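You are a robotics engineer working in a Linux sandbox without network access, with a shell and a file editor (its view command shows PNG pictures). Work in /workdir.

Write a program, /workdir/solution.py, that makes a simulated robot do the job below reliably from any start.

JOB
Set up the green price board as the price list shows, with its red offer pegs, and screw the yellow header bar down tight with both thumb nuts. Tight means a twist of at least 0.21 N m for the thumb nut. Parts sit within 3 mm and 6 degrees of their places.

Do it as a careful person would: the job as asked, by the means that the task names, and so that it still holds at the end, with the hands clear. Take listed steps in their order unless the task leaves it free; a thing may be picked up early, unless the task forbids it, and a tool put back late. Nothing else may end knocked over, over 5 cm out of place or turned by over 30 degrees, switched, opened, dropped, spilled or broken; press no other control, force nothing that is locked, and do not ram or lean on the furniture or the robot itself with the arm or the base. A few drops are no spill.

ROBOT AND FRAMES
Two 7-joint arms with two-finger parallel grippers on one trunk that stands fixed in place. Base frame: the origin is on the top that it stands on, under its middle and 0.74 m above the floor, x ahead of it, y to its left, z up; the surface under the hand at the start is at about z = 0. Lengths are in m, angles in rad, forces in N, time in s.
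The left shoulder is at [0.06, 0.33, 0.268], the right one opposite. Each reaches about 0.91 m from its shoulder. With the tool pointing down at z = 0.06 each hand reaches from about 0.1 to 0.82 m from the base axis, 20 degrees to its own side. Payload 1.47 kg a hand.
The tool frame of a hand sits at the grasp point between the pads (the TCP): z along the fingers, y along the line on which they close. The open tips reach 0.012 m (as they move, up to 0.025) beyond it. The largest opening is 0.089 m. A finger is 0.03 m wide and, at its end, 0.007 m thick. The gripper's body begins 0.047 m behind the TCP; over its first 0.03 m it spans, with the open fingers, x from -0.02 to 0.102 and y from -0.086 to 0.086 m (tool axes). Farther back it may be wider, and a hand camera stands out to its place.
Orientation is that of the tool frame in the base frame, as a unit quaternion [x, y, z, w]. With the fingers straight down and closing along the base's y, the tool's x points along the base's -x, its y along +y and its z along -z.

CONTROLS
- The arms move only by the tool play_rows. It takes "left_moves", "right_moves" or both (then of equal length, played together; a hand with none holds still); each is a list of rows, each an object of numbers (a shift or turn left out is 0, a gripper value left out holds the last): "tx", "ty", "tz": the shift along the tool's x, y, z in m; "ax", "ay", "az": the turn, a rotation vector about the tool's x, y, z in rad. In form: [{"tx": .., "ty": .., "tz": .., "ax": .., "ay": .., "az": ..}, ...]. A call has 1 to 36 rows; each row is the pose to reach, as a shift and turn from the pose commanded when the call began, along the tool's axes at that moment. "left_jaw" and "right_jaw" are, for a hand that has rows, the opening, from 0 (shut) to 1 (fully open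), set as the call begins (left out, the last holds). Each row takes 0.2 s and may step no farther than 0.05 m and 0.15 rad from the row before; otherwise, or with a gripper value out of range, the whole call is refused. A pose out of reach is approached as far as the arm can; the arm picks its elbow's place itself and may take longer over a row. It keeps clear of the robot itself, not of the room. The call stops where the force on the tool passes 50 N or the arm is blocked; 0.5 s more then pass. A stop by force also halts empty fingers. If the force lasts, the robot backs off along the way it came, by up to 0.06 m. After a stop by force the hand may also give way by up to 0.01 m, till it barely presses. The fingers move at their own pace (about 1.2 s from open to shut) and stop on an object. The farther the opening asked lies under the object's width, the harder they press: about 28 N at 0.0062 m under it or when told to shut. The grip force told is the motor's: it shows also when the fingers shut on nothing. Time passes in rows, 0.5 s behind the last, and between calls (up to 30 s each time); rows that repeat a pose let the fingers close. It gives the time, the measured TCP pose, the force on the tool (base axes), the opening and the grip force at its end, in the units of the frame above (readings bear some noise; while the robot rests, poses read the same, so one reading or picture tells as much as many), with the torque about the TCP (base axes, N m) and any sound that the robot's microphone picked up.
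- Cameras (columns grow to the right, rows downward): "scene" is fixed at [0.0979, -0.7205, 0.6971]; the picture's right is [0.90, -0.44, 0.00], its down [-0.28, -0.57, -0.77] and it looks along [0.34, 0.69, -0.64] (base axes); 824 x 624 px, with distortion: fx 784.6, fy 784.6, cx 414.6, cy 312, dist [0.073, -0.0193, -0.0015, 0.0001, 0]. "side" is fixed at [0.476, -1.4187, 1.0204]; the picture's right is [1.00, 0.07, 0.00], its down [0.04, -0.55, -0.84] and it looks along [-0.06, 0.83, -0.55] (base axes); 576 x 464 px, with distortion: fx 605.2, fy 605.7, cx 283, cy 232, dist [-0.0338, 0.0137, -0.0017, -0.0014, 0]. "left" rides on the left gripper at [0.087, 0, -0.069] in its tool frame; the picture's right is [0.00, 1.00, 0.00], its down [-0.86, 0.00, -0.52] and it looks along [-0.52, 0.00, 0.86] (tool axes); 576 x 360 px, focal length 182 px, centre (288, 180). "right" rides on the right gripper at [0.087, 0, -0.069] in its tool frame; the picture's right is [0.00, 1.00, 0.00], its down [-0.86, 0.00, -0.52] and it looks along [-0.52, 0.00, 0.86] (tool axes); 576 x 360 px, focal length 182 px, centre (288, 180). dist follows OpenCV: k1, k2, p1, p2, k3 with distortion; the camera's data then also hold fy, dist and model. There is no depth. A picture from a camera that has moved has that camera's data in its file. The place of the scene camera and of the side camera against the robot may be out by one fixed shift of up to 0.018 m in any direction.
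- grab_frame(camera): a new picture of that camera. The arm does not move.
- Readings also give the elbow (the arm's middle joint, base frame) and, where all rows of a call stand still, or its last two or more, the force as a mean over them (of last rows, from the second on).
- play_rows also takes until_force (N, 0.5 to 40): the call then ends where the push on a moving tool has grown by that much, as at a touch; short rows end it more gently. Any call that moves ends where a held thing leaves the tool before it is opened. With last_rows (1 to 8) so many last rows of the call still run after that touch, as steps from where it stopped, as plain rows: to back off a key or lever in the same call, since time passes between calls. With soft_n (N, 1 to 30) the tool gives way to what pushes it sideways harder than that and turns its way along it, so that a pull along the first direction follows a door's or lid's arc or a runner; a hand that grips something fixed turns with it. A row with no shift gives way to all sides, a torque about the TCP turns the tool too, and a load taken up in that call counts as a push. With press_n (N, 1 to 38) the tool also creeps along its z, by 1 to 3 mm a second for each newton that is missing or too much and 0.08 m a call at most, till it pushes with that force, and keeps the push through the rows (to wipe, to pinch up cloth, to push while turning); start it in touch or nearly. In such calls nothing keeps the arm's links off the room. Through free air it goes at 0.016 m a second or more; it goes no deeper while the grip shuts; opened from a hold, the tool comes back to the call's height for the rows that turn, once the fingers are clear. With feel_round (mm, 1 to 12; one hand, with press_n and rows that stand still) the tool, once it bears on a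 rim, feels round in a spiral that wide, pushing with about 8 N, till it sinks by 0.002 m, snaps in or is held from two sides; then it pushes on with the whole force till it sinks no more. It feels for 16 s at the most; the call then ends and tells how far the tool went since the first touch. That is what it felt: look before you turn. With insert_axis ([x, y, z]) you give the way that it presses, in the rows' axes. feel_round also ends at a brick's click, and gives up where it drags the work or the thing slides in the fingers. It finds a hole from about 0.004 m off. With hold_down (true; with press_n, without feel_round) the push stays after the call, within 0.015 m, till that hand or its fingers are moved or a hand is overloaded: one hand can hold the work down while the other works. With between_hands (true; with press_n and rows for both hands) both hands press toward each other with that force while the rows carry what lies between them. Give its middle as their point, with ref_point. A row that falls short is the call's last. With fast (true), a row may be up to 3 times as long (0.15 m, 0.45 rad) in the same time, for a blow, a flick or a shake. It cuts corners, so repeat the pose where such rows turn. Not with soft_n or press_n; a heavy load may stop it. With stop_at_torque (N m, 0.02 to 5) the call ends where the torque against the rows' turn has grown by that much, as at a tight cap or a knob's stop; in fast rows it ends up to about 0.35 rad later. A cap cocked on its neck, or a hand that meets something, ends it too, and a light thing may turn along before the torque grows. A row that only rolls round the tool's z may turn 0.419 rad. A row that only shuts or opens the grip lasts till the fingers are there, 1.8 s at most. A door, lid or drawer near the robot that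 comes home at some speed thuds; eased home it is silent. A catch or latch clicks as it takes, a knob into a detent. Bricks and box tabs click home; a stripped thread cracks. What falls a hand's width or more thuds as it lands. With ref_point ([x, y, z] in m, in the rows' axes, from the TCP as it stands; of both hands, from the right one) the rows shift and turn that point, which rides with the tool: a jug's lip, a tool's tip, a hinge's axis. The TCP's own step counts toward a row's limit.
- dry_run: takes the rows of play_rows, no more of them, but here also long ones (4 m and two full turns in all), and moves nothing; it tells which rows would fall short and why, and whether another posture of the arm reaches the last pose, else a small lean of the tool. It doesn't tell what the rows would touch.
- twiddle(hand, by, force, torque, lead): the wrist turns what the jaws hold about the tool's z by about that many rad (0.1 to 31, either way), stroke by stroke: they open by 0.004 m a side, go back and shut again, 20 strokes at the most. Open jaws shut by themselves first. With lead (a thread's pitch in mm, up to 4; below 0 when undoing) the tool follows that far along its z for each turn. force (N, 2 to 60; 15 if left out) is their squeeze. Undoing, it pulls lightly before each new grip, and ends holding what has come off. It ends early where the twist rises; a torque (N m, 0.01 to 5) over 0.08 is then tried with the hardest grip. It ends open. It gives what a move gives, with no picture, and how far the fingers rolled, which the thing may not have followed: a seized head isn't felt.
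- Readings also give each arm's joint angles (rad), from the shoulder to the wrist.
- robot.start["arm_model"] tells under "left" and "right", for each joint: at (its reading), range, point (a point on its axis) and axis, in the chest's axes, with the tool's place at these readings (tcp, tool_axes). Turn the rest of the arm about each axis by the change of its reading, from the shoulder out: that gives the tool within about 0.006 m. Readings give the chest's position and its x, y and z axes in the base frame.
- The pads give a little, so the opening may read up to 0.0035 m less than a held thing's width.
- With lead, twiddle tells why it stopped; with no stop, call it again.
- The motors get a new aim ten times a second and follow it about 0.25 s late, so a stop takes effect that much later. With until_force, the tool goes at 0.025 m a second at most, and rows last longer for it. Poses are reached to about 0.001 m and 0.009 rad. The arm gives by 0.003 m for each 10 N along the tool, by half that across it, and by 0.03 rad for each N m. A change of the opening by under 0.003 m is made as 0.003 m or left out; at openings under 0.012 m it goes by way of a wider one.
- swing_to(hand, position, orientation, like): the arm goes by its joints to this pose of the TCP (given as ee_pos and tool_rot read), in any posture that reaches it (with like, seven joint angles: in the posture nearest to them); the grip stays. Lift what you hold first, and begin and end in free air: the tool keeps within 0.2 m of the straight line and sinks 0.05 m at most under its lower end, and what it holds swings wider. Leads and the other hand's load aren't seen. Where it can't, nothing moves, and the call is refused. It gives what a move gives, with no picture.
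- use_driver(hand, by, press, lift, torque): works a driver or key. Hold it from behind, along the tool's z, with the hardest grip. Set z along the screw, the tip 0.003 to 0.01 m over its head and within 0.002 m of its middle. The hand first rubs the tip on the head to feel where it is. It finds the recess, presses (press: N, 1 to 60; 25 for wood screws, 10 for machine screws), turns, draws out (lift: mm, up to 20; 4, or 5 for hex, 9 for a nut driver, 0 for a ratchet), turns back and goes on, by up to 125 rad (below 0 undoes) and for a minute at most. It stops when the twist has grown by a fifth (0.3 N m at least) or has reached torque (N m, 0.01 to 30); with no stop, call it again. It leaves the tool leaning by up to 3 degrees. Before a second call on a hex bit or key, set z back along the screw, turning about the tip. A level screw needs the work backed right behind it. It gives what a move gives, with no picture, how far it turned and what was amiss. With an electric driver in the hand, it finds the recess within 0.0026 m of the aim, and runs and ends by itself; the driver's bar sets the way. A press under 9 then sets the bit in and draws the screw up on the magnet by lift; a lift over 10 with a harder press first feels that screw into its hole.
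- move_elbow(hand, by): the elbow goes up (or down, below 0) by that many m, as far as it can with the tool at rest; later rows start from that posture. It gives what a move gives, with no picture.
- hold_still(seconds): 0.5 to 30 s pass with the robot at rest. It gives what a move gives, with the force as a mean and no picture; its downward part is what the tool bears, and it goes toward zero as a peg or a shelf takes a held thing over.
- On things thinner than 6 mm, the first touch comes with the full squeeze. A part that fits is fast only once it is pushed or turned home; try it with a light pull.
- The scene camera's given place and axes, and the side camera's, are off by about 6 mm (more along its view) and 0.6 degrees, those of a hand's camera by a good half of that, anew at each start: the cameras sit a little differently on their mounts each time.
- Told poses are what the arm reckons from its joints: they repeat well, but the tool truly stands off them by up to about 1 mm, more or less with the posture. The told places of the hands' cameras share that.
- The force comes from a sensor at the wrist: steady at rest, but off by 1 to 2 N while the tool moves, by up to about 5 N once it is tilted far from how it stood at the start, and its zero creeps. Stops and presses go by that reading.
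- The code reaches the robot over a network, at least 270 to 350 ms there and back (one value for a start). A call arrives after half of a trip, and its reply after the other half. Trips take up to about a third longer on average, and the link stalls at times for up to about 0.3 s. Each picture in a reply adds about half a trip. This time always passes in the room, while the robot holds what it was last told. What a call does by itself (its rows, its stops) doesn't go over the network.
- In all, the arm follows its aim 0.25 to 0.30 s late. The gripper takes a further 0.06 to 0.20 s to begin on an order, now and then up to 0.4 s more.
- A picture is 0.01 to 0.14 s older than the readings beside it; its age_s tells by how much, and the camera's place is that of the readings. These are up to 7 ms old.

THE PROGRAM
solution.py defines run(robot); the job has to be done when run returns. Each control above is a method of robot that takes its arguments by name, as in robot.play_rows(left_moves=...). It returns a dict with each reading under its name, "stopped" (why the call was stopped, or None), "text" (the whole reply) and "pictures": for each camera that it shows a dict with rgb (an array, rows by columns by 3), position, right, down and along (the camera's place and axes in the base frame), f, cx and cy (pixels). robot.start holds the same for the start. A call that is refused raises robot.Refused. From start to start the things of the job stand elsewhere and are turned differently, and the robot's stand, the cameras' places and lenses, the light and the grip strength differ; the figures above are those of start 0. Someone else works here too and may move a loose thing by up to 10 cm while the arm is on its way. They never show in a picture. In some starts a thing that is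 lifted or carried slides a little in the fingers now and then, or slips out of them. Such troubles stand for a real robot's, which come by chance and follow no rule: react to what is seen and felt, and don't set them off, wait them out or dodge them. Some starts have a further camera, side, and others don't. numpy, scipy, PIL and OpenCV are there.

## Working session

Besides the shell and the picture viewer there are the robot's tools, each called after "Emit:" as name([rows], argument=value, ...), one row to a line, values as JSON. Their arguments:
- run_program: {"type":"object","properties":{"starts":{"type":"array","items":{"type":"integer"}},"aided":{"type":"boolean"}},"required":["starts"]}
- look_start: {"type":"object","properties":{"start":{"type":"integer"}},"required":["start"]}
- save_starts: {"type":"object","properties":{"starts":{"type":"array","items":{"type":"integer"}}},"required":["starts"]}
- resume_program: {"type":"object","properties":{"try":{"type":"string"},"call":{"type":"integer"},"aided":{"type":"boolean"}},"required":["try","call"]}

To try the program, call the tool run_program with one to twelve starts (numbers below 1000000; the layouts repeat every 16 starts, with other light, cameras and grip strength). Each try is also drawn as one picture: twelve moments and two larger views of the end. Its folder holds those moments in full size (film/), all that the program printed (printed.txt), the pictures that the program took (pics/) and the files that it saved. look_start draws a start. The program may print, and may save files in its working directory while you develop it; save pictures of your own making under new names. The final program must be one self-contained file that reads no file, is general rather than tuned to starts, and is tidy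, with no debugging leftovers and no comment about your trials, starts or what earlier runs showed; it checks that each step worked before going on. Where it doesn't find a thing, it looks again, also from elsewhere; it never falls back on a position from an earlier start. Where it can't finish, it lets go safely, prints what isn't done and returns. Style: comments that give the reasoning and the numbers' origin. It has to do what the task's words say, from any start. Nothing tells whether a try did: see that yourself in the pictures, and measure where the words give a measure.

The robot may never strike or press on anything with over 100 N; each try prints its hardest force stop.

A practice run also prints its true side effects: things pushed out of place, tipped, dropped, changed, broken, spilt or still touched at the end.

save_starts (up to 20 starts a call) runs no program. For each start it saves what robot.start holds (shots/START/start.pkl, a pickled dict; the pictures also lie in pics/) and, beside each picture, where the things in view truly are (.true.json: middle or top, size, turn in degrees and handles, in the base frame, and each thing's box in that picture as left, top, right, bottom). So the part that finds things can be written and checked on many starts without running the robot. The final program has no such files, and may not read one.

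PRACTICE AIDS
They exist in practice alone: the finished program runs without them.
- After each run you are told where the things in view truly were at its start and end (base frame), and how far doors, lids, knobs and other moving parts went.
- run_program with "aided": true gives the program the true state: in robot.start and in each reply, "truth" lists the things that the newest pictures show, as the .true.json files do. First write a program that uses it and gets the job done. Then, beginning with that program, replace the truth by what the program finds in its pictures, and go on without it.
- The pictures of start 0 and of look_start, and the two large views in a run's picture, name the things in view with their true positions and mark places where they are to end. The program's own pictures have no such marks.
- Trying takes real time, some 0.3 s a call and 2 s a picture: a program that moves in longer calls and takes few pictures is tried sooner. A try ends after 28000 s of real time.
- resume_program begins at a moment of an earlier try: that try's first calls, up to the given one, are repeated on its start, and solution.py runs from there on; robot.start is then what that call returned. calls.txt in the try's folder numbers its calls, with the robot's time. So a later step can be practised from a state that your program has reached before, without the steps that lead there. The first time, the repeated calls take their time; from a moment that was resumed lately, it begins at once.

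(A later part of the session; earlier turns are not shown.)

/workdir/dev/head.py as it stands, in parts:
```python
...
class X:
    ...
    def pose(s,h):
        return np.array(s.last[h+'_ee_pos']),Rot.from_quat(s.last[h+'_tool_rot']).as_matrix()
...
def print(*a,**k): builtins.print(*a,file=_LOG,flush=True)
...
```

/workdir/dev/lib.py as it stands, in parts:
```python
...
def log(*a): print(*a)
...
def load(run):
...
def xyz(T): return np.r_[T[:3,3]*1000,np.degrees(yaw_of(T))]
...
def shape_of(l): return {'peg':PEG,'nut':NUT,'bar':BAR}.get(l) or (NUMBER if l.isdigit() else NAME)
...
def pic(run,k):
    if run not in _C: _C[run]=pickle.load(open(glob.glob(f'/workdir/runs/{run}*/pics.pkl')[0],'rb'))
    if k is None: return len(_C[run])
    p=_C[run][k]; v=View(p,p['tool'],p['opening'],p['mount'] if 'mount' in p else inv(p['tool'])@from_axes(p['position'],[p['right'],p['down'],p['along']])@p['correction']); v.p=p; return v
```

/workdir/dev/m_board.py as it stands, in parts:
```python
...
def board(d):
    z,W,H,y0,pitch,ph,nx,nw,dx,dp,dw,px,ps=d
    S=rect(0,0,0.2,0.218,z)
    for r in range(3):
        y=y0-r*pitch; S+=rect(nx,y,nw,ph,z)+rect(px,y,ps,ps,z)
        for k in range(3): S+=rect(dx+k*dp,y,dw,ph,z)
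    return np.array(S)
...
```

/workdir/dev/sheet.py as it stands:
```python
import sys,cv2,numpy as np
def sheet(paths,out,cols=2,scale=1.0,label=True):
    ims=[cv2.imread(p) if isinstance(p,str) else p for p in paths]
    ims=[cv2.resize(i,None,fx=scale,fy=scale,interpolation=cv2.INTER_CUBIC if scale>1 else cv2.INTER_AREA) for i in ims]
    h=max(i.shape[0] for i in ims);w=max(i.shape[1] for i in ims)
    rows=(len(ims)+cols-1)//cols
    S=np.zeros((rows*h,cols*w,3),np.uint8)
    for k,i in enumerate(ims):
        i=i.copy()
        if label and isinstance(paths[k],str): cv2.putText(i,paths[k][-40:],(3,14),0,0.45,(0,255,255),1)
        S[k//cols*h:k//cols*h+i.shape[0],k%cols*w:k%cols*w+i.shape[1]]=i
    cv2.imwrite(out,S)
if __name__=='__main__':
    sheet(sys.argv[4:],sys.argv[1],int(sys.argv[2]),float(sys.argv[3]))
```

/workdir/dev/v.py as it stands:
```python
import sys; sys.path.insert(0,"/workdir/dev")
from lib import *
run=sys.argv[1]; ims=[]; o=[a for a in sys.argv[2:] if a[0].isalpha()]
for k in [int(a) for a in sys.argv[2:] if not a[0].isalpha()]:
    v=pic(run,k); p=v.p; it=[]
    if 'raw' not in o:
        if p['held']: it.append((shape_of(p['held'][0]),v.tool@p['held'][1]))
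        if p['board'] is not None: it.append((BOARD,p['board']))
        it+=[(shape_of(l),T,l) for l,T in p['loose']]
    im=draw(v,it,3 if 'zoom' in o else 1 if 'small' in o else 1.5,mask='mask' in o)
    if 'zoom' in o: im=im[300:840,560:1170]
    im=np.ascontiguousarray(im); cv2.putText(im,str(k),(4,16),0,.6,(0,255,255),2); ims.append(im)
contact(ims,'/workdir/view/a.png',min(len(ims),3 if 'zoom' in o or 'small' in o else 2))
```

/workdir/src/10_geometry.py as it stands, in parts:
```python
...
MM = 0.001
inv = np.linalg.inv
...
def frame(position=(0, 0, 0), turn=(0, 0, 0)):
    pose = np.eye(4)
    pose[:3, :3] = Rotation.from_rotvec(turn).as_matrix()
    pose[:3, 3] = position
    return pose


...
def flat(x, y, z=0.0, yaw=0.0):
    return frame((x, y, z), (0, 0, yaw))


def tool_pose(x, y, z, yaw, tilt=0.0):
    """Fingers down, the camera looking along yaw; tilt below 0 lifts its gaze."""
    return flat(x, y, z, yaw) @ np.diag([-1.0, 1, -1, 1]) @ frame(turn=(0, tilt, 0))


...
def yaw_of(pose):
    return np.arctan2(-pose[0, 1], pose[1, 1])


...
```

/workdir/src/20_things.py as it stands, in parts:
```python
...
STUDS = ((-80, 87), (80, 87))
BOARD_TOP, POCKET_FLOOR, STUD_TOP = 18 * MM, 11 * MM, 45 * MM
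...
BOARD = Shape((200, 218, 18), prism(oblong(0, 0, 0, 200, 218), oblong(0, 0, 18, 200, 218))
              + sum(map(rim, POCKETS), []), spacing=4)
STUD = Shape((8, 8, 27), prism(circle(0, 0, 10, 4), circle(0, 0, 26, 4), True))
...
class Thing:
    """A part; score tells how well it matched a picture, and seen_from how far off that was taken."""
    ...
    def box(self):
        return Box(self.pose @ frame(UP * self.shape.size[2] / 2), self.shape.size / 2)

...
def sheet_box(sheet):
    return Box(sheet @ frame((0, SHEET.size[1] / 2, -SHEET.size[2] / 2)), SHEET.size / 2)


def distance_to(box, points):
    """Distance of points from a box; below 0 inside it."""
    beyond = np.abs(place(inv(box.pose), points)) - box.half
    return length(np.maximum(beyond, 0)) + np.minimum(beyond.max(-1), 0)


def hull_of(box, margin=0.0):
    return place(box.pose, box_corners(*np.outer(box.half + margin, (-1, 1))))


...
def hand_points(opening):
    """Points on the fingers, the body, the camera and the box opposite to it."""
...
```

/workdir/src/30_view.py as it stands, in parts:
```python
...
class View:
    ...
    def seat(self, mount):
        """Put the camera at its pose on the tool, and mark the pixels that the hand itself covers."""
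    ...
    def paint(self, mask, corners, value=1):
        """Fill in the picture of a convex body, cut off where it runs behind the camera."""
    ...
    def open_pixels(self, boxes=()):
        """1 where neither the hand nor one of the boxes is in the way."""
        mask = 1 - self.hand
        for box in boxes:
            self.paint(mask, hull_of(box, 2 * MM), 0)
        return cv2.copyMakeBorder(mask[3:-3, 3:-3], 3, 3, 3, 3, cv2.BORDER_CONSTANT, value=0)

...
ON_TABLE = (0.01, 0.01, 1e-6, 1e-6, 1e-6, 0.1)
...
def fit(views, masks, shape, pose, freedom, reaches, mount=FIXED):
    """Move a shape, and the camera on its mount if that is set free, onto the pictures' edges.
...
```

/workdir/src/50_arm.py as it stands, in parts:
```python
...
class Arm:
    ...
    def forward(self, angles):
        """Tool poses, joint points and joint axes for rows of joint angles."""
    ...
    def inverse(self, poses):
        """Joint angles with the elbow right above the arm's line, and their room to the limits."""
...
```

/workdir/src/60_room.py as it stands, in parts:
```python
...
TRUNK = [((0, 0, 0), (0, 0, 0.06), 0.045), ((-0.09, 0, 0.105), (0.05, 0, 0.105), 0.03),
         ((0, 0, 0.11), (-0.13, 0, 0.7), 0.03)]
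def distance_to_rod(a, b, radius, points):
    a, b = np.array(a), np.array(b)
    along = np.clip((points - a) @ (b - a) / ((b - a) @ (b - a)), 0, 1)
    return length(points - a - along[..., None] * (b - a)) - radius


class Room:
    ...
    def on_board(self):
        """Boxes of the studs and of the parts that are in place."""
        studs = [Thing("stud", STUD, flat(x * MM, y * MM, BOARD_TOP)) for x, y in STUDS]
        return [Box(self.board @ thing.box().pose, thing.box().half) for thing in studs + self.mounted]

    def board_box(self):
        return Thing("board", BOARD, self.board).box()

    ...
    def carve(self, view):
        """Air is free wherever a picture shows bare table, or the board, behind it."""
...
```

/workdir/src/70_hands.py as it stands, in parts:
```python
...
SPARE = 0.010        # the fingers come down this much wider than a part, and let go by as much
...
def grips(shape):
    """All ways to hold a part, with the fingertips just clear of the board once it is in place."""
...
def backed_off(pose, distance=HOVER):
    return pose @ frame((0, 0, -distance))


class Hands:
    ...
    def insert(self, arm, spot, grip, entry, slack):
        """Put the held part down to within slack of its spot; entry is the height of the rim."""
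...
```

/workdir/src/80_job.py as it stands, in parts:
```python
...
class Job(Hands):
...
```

```bash
cd /workdir && cat > /tmp/a.py <<'E'
import sys,re; sys.path.insert(0,'/workdir/dev')
from lib import *
def est(v,held,B0,M,S,spot):
    sh=shape_of(v.p['held'][0]); before=v.tool@held
    studs=[Thing('',STUD,B0@flat(x*MM,y*MM,BOARD_TOP)).box() for x,y in STUDS]
    m=v.open_pixels([sheet_box(S),Thing('',sh,before).box()]+studs+[Thing(l,shape_of(l),B0@T).box() for l,T in M]+[Thing(l,shape_of(l),T).box() for l,T in v.p['loose']])
    F=fit([v],[m],BOARD,B0,ON_TABLE,(3,2,1.2)).pose; L=fit([v],[m],BOARD,F,(MM,)*3+(.005,)*3,(2,1.2)).pose
    mk=v.open_pixels(); v.paint(mk,hull_of(Thing(None,sh,before).box(),8*MM))
    run=fit([v],[mk],sh,v.tool@v.p['held'][1],(0.003,0.001,0.0002,0.001,0.001,.01),(3,2,1.2)).pose
    g=L@spot@inv(run)@v.tool; goal=tool_pose(*g[:3,3],yaw_of(g))
    P1=fit([v],[mk],sh,before,ON_TABLE,(3,2,1.2)).pose
    P2=fit([v],[mk],sh,L@inv(F)@before,ON_TABLE,(3,2,1.2)).pose
    return goal,F@spot@inv(P1)@v.tool,F@spot@inv(F@inv(L)@P2)@v.tool,F@spot@inv(held)
SP={'2':(19,22),'7':(19,-30),'drink mix':(-62,-82),'5':(50,-30),'4':(19,-82)}
for run in ('023_start8','023_start5'):
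  rows={}
  for line_ in open(f'runs/{run}/log.txt'):
    if not line_.startswith('TRY'): continue
    k=int(line_.split()[1]); a,b,c,f=[np.array(eval(x)) for x in re.findall(r'\[[^\]]*\]',line_)[:4]]
    v=pic(run,k); p=v.p; lab=p['held'][0]
    if lab not in rows: rows[lab]=[]; held=pic(run,k-1).p['held'][1]
    spot=flat(*np.array(SP[lab])*MM,POCKET_FLOOR)
    goal,*E=est(v,held,p['board'],p['mounted'],p['sheet'],spot)
    T=goal@frame(b[:3]*MM); C=goal@frame(c[:3]*MM)
    rows[lab].append(np.r_[np.concatenate([(inv(e)@T)[:2,3] for e in E])*1000,(inv(E[0])@C)[2,3]*1000,(np.array(f)@goal[:3,:3])[:2]])
  for lab,r in rows.items():
    r=np.array(r); print(run,lab,'E1 xy, E2 xy, nominal xy, z pressed, force tool xy'); print(r[np.argsort(r[:,0])].round(1))
E
python /tmp/a.py
```

```text
023_start8 2 E1 xy, E2 xy, nominal xy, z pressed, force tool xy
[[ -1.3  -0.1  -0.4  -0.5  -1.6  -0.3  -0.4  -1.6  -1.9]
 [ -1.1  -0.4  -0.4  -0.7  -1.4  -0.5  -0.2  -2.1  -1.4]
 [ -1.1   0.6  -0.1   0.2  -1.4   0.4  -0.5  -3.2  -1.2]
 [  0.6   0.1   1.4  -0.3   0.4  -0.   -7.5   0.2   0.3]
 [  0.9  -0.8   1.9  -0.9   0.6  -1.   -7.4  -1.2   0.2]
 [  0.9  -0.8   1.6  -1.1   0.5  -0.9  -7.3  -1.2  -0. ]
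 [  2.2  -0.3   3.3  -0.6   1.9  -0.5  -7.4  -0.1  -1.4]
 [  2.2   0.2   3.   -0.1   1.9   0.1  -7.3  -1.2  -1.2]
 [  2.5   0.4   3.5   0.2   2.1   0.3 -21.4   4.7  -1.7]]
023_start5 7 E1 xy, E2 xy, nominal xy, z pressed, force tool xy
[[-0.5  0.6 -0.2  0.4 -0.7  0.2  0.2 -1.6  1.3]
 [-0.2 -0.3 -0.4 -0.3 -0.4 -0.6 -5.2 -3.   1. ]
 [-0.1 -0.4 -0.2 -0.7 -0.3 -0.7 -0.  -2.4  1.6]
 [ 0.3 -0.7  0.3 -0.7  0.1 -1.  -5.4 -3.2  0.7]
 [ 1.6  0.3  1.2  0.2  1.4 -0.1 -7.1 -0.1  1.3]
 [ 2.   0.6  2.   0.2  1.8  0.2 -7.1  0.2 -0.4]
 [ 2.1 -0.7  2.5 -0.8  1.9 -1.1 -7.   0.4  0.1]
 [ 2.2 -1.2  2.2 -1.1  2.  -1.5 -6.8 -1.2  1.2]
 [ 2.6  1.2  2.5  1.1  2.5  0.8 -6.9 -0.1  0.6]
 [ 2.7  0.1  3.1 -0.1  2.5 -0.2 -7.  -0.4  0.4]
 [ 3.2 -0.5  3.4 -0.6  3.  -0.9 -6.8 -0.5  0.2]
 [ 3.3 -0.5  3.3 -0.7  3.1 -0.9 -6.7 -0.5  0.5]]
023_start5 drink mix E1 xy, E2 xy, nominal xy, z pressed, force tool xy
[[-0.7  0.2 -0.7 -0.2 -0.8 -0.2 -0.2  0.3  0.7]
 [-0.1  0.1  0.2 -0.3 -0.2 -0.3 -0.1 -1.4  1.7]
 [ 0.   0.8  0.2  0.3 -0.1  0.4 -0.4 -0.7  0.9]
 [ 0.1 -0.2  0.3 -0.9  0.  -0.6 -5.6 -2.7  0.4]
 [ 0.1  0.1  0.  -0.3 -0.  -0.2 -0.1 -0.6  1.2]
 [ 0.2  0.1  0.3 -0.5  0.1 -0.3 -0.1 -2.   3.1]
 [ 0.3  0.6  0.5  0.2  0.2  0.3  0.  -2.8 -1. ]
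 [ 0.4  0.4  0.3 -0.2  0.2  0.1 -0.2 -1.9  2.4]
 [ 0.6  0.3  0.5 -0.   0.5 -0.  -0.1 -4.1  0.6]
 [ 0.7 -1.2  0.9 -1.7  0.6 -1.6 -6.9 -0.3  0.7]
 [ 1.9  0.   2.  -0.1  1.8 -0.3 -7.2  0.2  0.4]
 [ 2.4 -0.3  2.4 -0.7  2.3 -0.6 -7.2 -1.1  1.7]]
023_start5 5 E1 xy, E2 xy, nominal xy, z pressed, force tool xy
[[ 0.2 -0.4  0.  -0.6 -0.  -0.7 -5.6 -2.7  0.8]
 [ 0.3 -0.2  0.2 -0.4  0.1 -0.5 -0.1 -2.4  2.2]
 [ 0.6 -0.4  0.6 -0.5  0.4 -0.8 -0.2 -2.   1.4]
 [ 1.7 -0.6  1.2 -0.7  1.4 -0.9 -7.4  0.1  0. ]
 [ 1.9 -0.5  1.9 -0.5  1.9 -0.8 -7.1  0.  -0.3]
 [ 2.2 -0.4  2.  -0.7  2.  -0.8 -7.2 -0.   0.1]
 [ 2.2  0.6  2.   0.5  2.1  0.3 -7.   0.2 -0.4]
 [ 2.4  0.7  2.3  0.5  2.4  0.4 -7.1 -0.4  0.1]
 [ 2.6 -0.6  2.6 -0.7  2.4 -0.9 -7.1 -0.2  0.2]
 [ 2.7 -1.2  2.8 -1.4  2.6 -1.5 -6.9 -0.2 -0.4]
 [ 2.9 -0.4  3.  -0.5  2.7 -0.7 -7.  -0.2 -0.2]
 [ 4.1 -0.1  3.9 -0.2  4.  -0.4 -7.   1.1 -0.3]]
023_start5 4 E1 xy, E2 xy, nominal xy, z pressed, force tool xy
[[-0.6  0.1 -0.4 -0.3 -0.  -0.3  0.3 -1.6  1.4]
 [-0.4  0.8 -0.3  0.3  0.1  0.5  0.2 -2.8 -0.1]
 [-0.3  0.6 -0.2 -0.   0.3  0.3 -3.5 -3.8 -0. ]
 [ 0.  -0.  -0.4 -0.5  0.6 -0.4 -5.1 -3.3  0.7]
 [ 1.1  1.3  1.2  0.8  1.7  1.  -6.5 -0.8  0.1]
 [ 1.3 -0.6  1.5 -1.3  1.9 -1.  -6.8 -0.2 -0.4]
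 [ 1.4 -0.1  1.  -0.8  1.9 -0.5 -6.4  0.2  0.2]
 [ 1.6 -0.7  1.7 -1.2  2.2 -1.  -6.4  0.2 -0.4]
 [ 1.7  0.1  1.7 -0.4  2.3 -0.2 -6.6 -0.3  1.5]
 [ 2.1  0.2  2.3 -0.2  2.6 -0.2 -6.6  0.5  0.8]
 [ 2.6  0.4  2.9  0.1  3.1  0.1 -6.7  0.1  0.8]
 [ 3.  -0.4  2.9 -0.7  3.6 -0.8 -6.6 -0.6  0.5]]
```

```bash
cd /workdir && tail -22 runs/023_start8/log.txt | cut -c1-200 | head -12; python dev/v.py 023_start8 25 26 27 zoom; tail -12 runs/023_start8/calls.txt; cat runs/023_start8/printed.txt | head -5
```

```text
  board [-0.0, -0.0, 0.0, 0.0] 0.95 522
  in hand [-0.0, -0.1, -0.1, -0.1] 0.88 99
TRY 25 2 left (0, -0.5) above [-0.3, -0.8, -11.2, -0.4] touch [-0.1, -0.8, -6.0, -0.1] press [0.5, -0.4, -5.7, -0.0] [-1.2, -0.1, 4.6] held [-0.7, -0.1, -0.8, 0.3] B [0.1, 0.1, 0.5, 0.0]
  pic 26 left [304.6, 46.3, 105.4, -174.5]
  board [0.3, -0.0, 0.0, 0.1] 0.94 525
  in hand [-0.1, 0.1, -0.1, 0.0] 0.82 99
TRY 26 2 left (0, 0.5) above [1.4, 0.6, -21.9, -0.1] touch [1.4, 0.5, -21.3, -0.1] press [2.7, 0.7, -19.5, -0.1] [4.5, 2.1, 4.1] held [-0.8, -0.0, -0.9, 0.3] B [0.2, 0.2, 0.7, 0.0]
  pic 27 left [303.9, 45.5, 104.9, -174.5]
  board [-0.4, -0.2, 0.0, -0.1] 0.93 574
  in hand [-0.3, -0.2, -0.1, -0.3] 0.18 99
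Traceback (most recent call last):
  File "solution.py", line 1445, in run
131 260.6 s play_rows
132 262.2 s play_rows
133 264.1 s play_rows
134 265.4 s play_rows
135 267.1 s play_rows
136 267.4 s grab_frame
137 269.3 s play_rows
138 270.7 s play_rows
139 272.6 s play_rows
140 273.9 s play_rows
141 275.3 s play_rows
142 275.7 s grab_frame
EXC  B=J.refit_board(view); J.measure_hold(view)
                                             ~~~~~~~~~~~~~~^^^^^^
  File "solution.py", line 1132, in measure_hold
    raise Trouble(f"the {self.held.label} is not in the hand as it should be")
<run_path>.Trouble: the 2 is not in the hand as it should be
```

View /workdir/view/a.png

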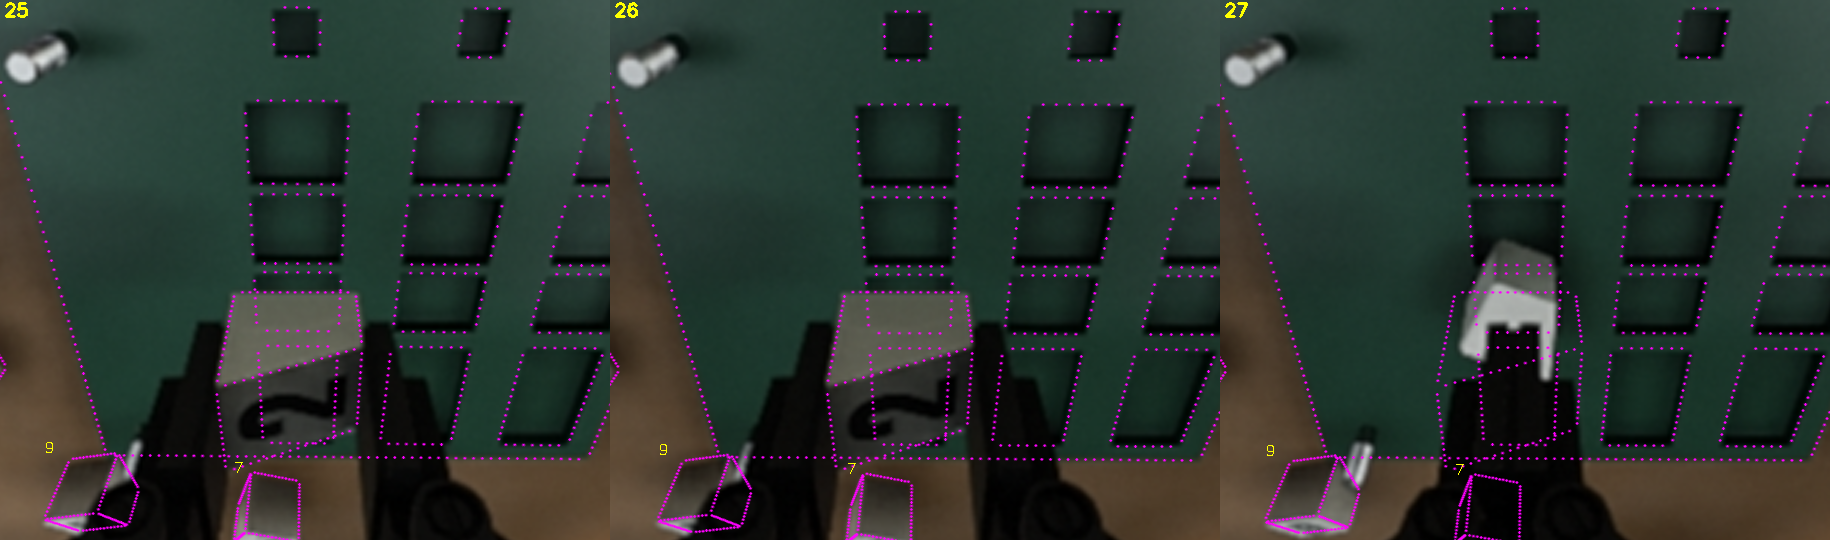

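```bash
cd /workdir && cat >> dev/lib.py <<'E'
class FakeRobot:
    Refused=RuntimeError
    def __init__(s,start): s.start=pickle.load(open(f'/workdir/shots/{start%16}/start.pkl','rb'))
def set_joints(arm,q):
    T=arm.forward(np.array([q]))[0][0]; arm.reading=dict(arm.reading); arm.aim=T
    arm.reading.update({arm.side+'_joint angles':list(q),arm.side+'_ee_pos':T[:3,3],arm.side+'_tool_rot':Rotation.from_matrix(T[:3,:3]).as_quat()})
def offline(run,k):
    J=Job(FakeRobot(int(glob.glob(f'/workdir/runs/{run}*')[0].split('start')[1]))); R=J.room; p=pic(run,k).p
    R.board,R.sheet=p['board'],p['sheet']; last={}
    for i in range(k+1): last[pic(run,i).p['cam']]=pic(run,i).p.get('mount')
    for i in range(k+1):
        v=pic(run,i)
        if last[v.p['cam']] is not None: v.seat(last[v.p['cam']])
        R.carve(v)
    R.loose=[Thing(l,shape_of(l),T,2,.2) for l,T in p['loose']]; R.mounted=[Thing(l,shape_of(l),T) for l,T in p['mounted']]
    for a in J.arms: set_joints(a,a.inverse(tool_pose(0.23,a.sign*0.5,0.35,-a.sign*np.pi/4)[None])[0][0])
    return J
E
cat > /tmp/a.py <<'E'
import sys,re; sys.path.insert(0,'/workdir/dev')
from lib import *
J=offline('020',47); R=J.room
def why(arm,poses,opening,ignore=None):
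    angles,spare=arm.inverse(poses); points=hand_points(opening); hand=points@poses[:,:3,:3].transpose(0,2,1)+poses[:,None,:3,3]
    balls,radii=arm.balls(angles); spots=np.concatenate([hand,balls[:,6:]],1); sizes=np.r_[np.zeros(len(points)),radii[6:]]
    d={'spare':spare.min()-.02}
    for i,rod in enumerate(TRUNK+[((*e.base,0),(*e.base,.27),.052) for e in J.arms]): d['rod%d'%i]=(distance_to_rod(*rod,spots)-sizes).min()-.004
    d['sheet']=(distance_to(sheet_box(R.sheet),spots)-sizes).min()-.012
    for t in R.loose:
        if t is not ignore: d['L'+t.label]=distance_to(t.box(),hand).min()-MM
    for i,b in enumerate(R.on_board()): d['M%d'%i]=distance_to(b,hand).min()-MM
    d['board']=distance_to(R.board_box(),hand).min()-MM
    return {k:round(float(v),3) for k,v in d.items() if v<0}, angles[-1].round(1) if d['spare']<0 else ''
SP={'7':(19,-30),'3':(-12,-82),'9':(50,-82),'softener':(-62,-30)}
for t in R.loose:
  if t.label in SP:
    print(t.label,xyz(t.pose))
    for arm in J.arms:
      for g in grips(t.shape):
        if g.direct:
            a=t.pose@g.pose; b=R.board@flat(*np.array(SP[t.label])*MM,POCKET_FLOOR)@g.pose
            print('  ',arm.side,round(np.degrees(yaw_of(g.pose))),'pick',*why(arm,np.array([backed_off(a),a]),g.width+SPARE,t),'put',*why(arm,np.array([backed_off(b),b]),g.width+SPARE))
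print(J.arms[0].limits.T)
E
python /tmp/a.py
```

```text
7 [ 128.05   45.76   -0.   -100.86]
   left 0 pick {'rod1': -0.003}  put {} 
   left 180 pick {'rod1': -0.003}  put {} 
   right 0 pick {'rod1': -0.003}  put {} 
   right 180 pick {'spare': -0.246, 'rod1': -0.003} [ 1.4  0.1  0.   2.6  0.   0.5 -3.1] put {} 
softener [435.84 -63.73   0.   -84.17]
   left 0 pick {'sheet': -0.002}  put {} 
   left 180 pick {'sheet': -0.002}  put {} 
   right 0 pick {'sheet': -0.002}  put {} 
   right 180 pick {'sheet': -0.002}  put {} 
3 [218.71 186.51   0.   -72.61]
   left 0 pick {'spare': -0.004} [ 0.7 -0.5  0.   3.1 -0.   0.5  2.6] put {} 
   left 180 pick {'spare': -0.004} [ 0.7 -0.5  0.   3.1 -0.   0.5 -0.5] put {} 
   right 0 pick {}  put {} 
   right 180 pick {}  put {} 
9 [134.72 131.03  -0.   -72.06]
   left 0 pick {'spare': -0.211} [ 1.2 -0.5  0.   3.1 -0.   0.5  3.1] put {} 
   left 180 pick {'spare': -0.009} [ 1.2 -0.5  0.   3.1 -0.   0.5 -0. ] put {} 
   right 0 pick {}  put {} 
   right 180 pick {}  put {} 
[[-3.05 -2.02 -3.05 -0.05 -3.05 -1.66 -3.05]
 [ 3.05  2.06  3.05  3.16  3.05  3.11  3.05]]
```

```bash
cd /workdir && cat dev/explib2.py | cut -c1-220; for r in 013 016; do echo == $r; sed -n '/^def run/,$p' runs/${r}_start8/solution.py | cut -c1-200 | tail -32; cut -c1-170 runs/${r}_start8/printed.txt | tail -14; done
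```

```text
import builtins
_LOG=open('log.txt','w')
def print(*a,**k): builtins.print(*a,file=_LOG,flush=True)
class Y(X):
    def __init__(s,robot,model=None):
        X.__init__(s,robot); s.A={h:Arm(model or robot.start,h) for h in('left','right')}; s.cmd={h:s.pose(h) for h in s.A}
    def call(s,name,**k):
        r=getattr(s.r,name)(**k)
        if 'left_ee_pos' in r: s.last=r
        return r
    def show(s,h,r,tag):
        print(tag,'t',r['clock'],np.round(np.array(r[h+'_ee_pos'])*1000,1),'F',r[h+'_force'],'T',r[h+'_ft_torque'],'w',r[h+'_opening'],r[h+'_finger_force'],'q7',r[h+'_joint angles'][6],'|',r['stopped'],[l for l in r['tex
    def swing(s,h,p,R):
        p=np.array(p,float); A=s.A[h]; S=A.pt[0]; az=np.arctan2(p[1]-S[1],p[0]-S[0])*(1 if h=='right' else -1)
        q=A.ik(p,R,[az,0.1,0,2.1,0,1.0,0])
        r=s.call('swing_to',hand=h,position=list(map(float,p)),orientation=list(map(float,Rot.from_matrix(R).as_quat())),like=list(map(float,np.clip(q,-3,3)))); s.cmd[h]=(p,R)
    def to(s,h,p,R=None,step=0.03,astep=0.14,still=0,w=None,tag='',**k):
        p0,R0=s.cmd[h]; R=R0 if R is None else R; p=np.array(p,float)
        d=R0.T@(p-p0); a=Rot.from_matrix(R0.T@R).as_rotvec()
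        n=int(max(1,np.ceil(np.linalg.norm(d)/step),np.ceil(np.linalg.norm(a)/astep)))
        rows=[dict(zip(['tx','ty','tz','ax','ay','az'],map(float,np.r_[d,a]*min(1,(i+1)/n)))) for i in range(n+still)]
        if w is not None: k[h+'_jaw']=w/0.089
        r=s.call('play_rows',**{h+'_moves':rows},**k); s.cmd[h]=(p,R)
        if r['stopped']: s.cmd[h]=(s.pose(h)[0],R)
        s.show(h,r,tag); return r
    def dz(s,h,d,**k): return s.to(h,s.cmd[h][0]+[0,0,d],**k)
== 013
def run(robot):
    x=Y(robot,pickle.load(open('/workdir/shots/8/start.pkl','rb'))); h='right'
    try: go(x,h,robot)
    finally: x.save()
def go(x,h,robot):
    def tr(n): print([(t['name'],t['centre'],t['yaw']) for t in x.r.grab_frame(camera=h)['truth'] if any(k in t['name'] for k in n)])
    def roll(a,**k):
        n=max(1,int(np.ceil(abs(a)/0.4))); rows=[{'az':a*(i+1)/n} for i in range(n)]
        r=x.call('play_rows',right_moves=rows,**k); x.show(h,r,'roll %s %s'%(a,k)); return r
    roll(0,press_n=3); roll(0,press_n=3)
    for i in range(16):
        roll(0,right_jaw=0.036/0.089); roll(-np.pi); x.pic(h,'open'); roll(0,right_jaw=0); r=roll(np.pi,press_n=2,stop_at_torque=0.1)
        if r['stopped']: break
    tr(['board'])
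    for i in range(8): roll(0.03)
    tr(['board'])
== 016
def run(robot):
    x=Y(robot,pickle.load(open('/workdir/shots/8/start.pkl','rb'))); h='right'
    try: go(x,h,robot)
    finally: x.save()
def go(x,h,robot):
    def tr(n): print([(t['name'],t['centre'],t['yaw']) for t in x.r.grab_frame(camera=h)['truth'] if any(k in t['name'] for k in n)])
    def roll(a,still=0,tz=0,**k):
        n=max(1,int(np.ceil(abs(a)/0.4))); rows=[{'az':a*min(1,(i+1)/n),'tz':tz} for i in range(n+still)]
        r=x.call('play_rows',right_moves=rows,**k); x.show(h,r,'roll %.2f'%(a)); return r
    def turn(a,step,**k):
        n=int(np.ceil(a/step)); r=x.call('play_rows',right_moves=[{'az':a*(i+1)/n} for i in range(n)],**k); x.show(h,r,'turn %s %s %s'%(a,step,k))
    roll(0,right_jaw=0.036/0.089); roll(-1.57); roll(0,right_jaw=0)
    for T,step in((0.25,0.03),(0.35,0.03),(0.45,0.03),(0.6,0.03),(0.35,0.1),(0.5,0.1)):
        turn(0.6,step,stop_at_torque=T); r=x.call('hold_still',seconds=2); x.show(h,r,'still'); roll(0,right_jaw=0.036/0.089); roll(-0.3); roll(0,right_jaw=0); tr(['board'])
    for T in(0.25,0.4,0.6):
        r=x.call('twiddle',hand=h,by=0.6,torque=T,force=60); x.show(h,r,'twiddle %s'%T); tr(['board'])
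```

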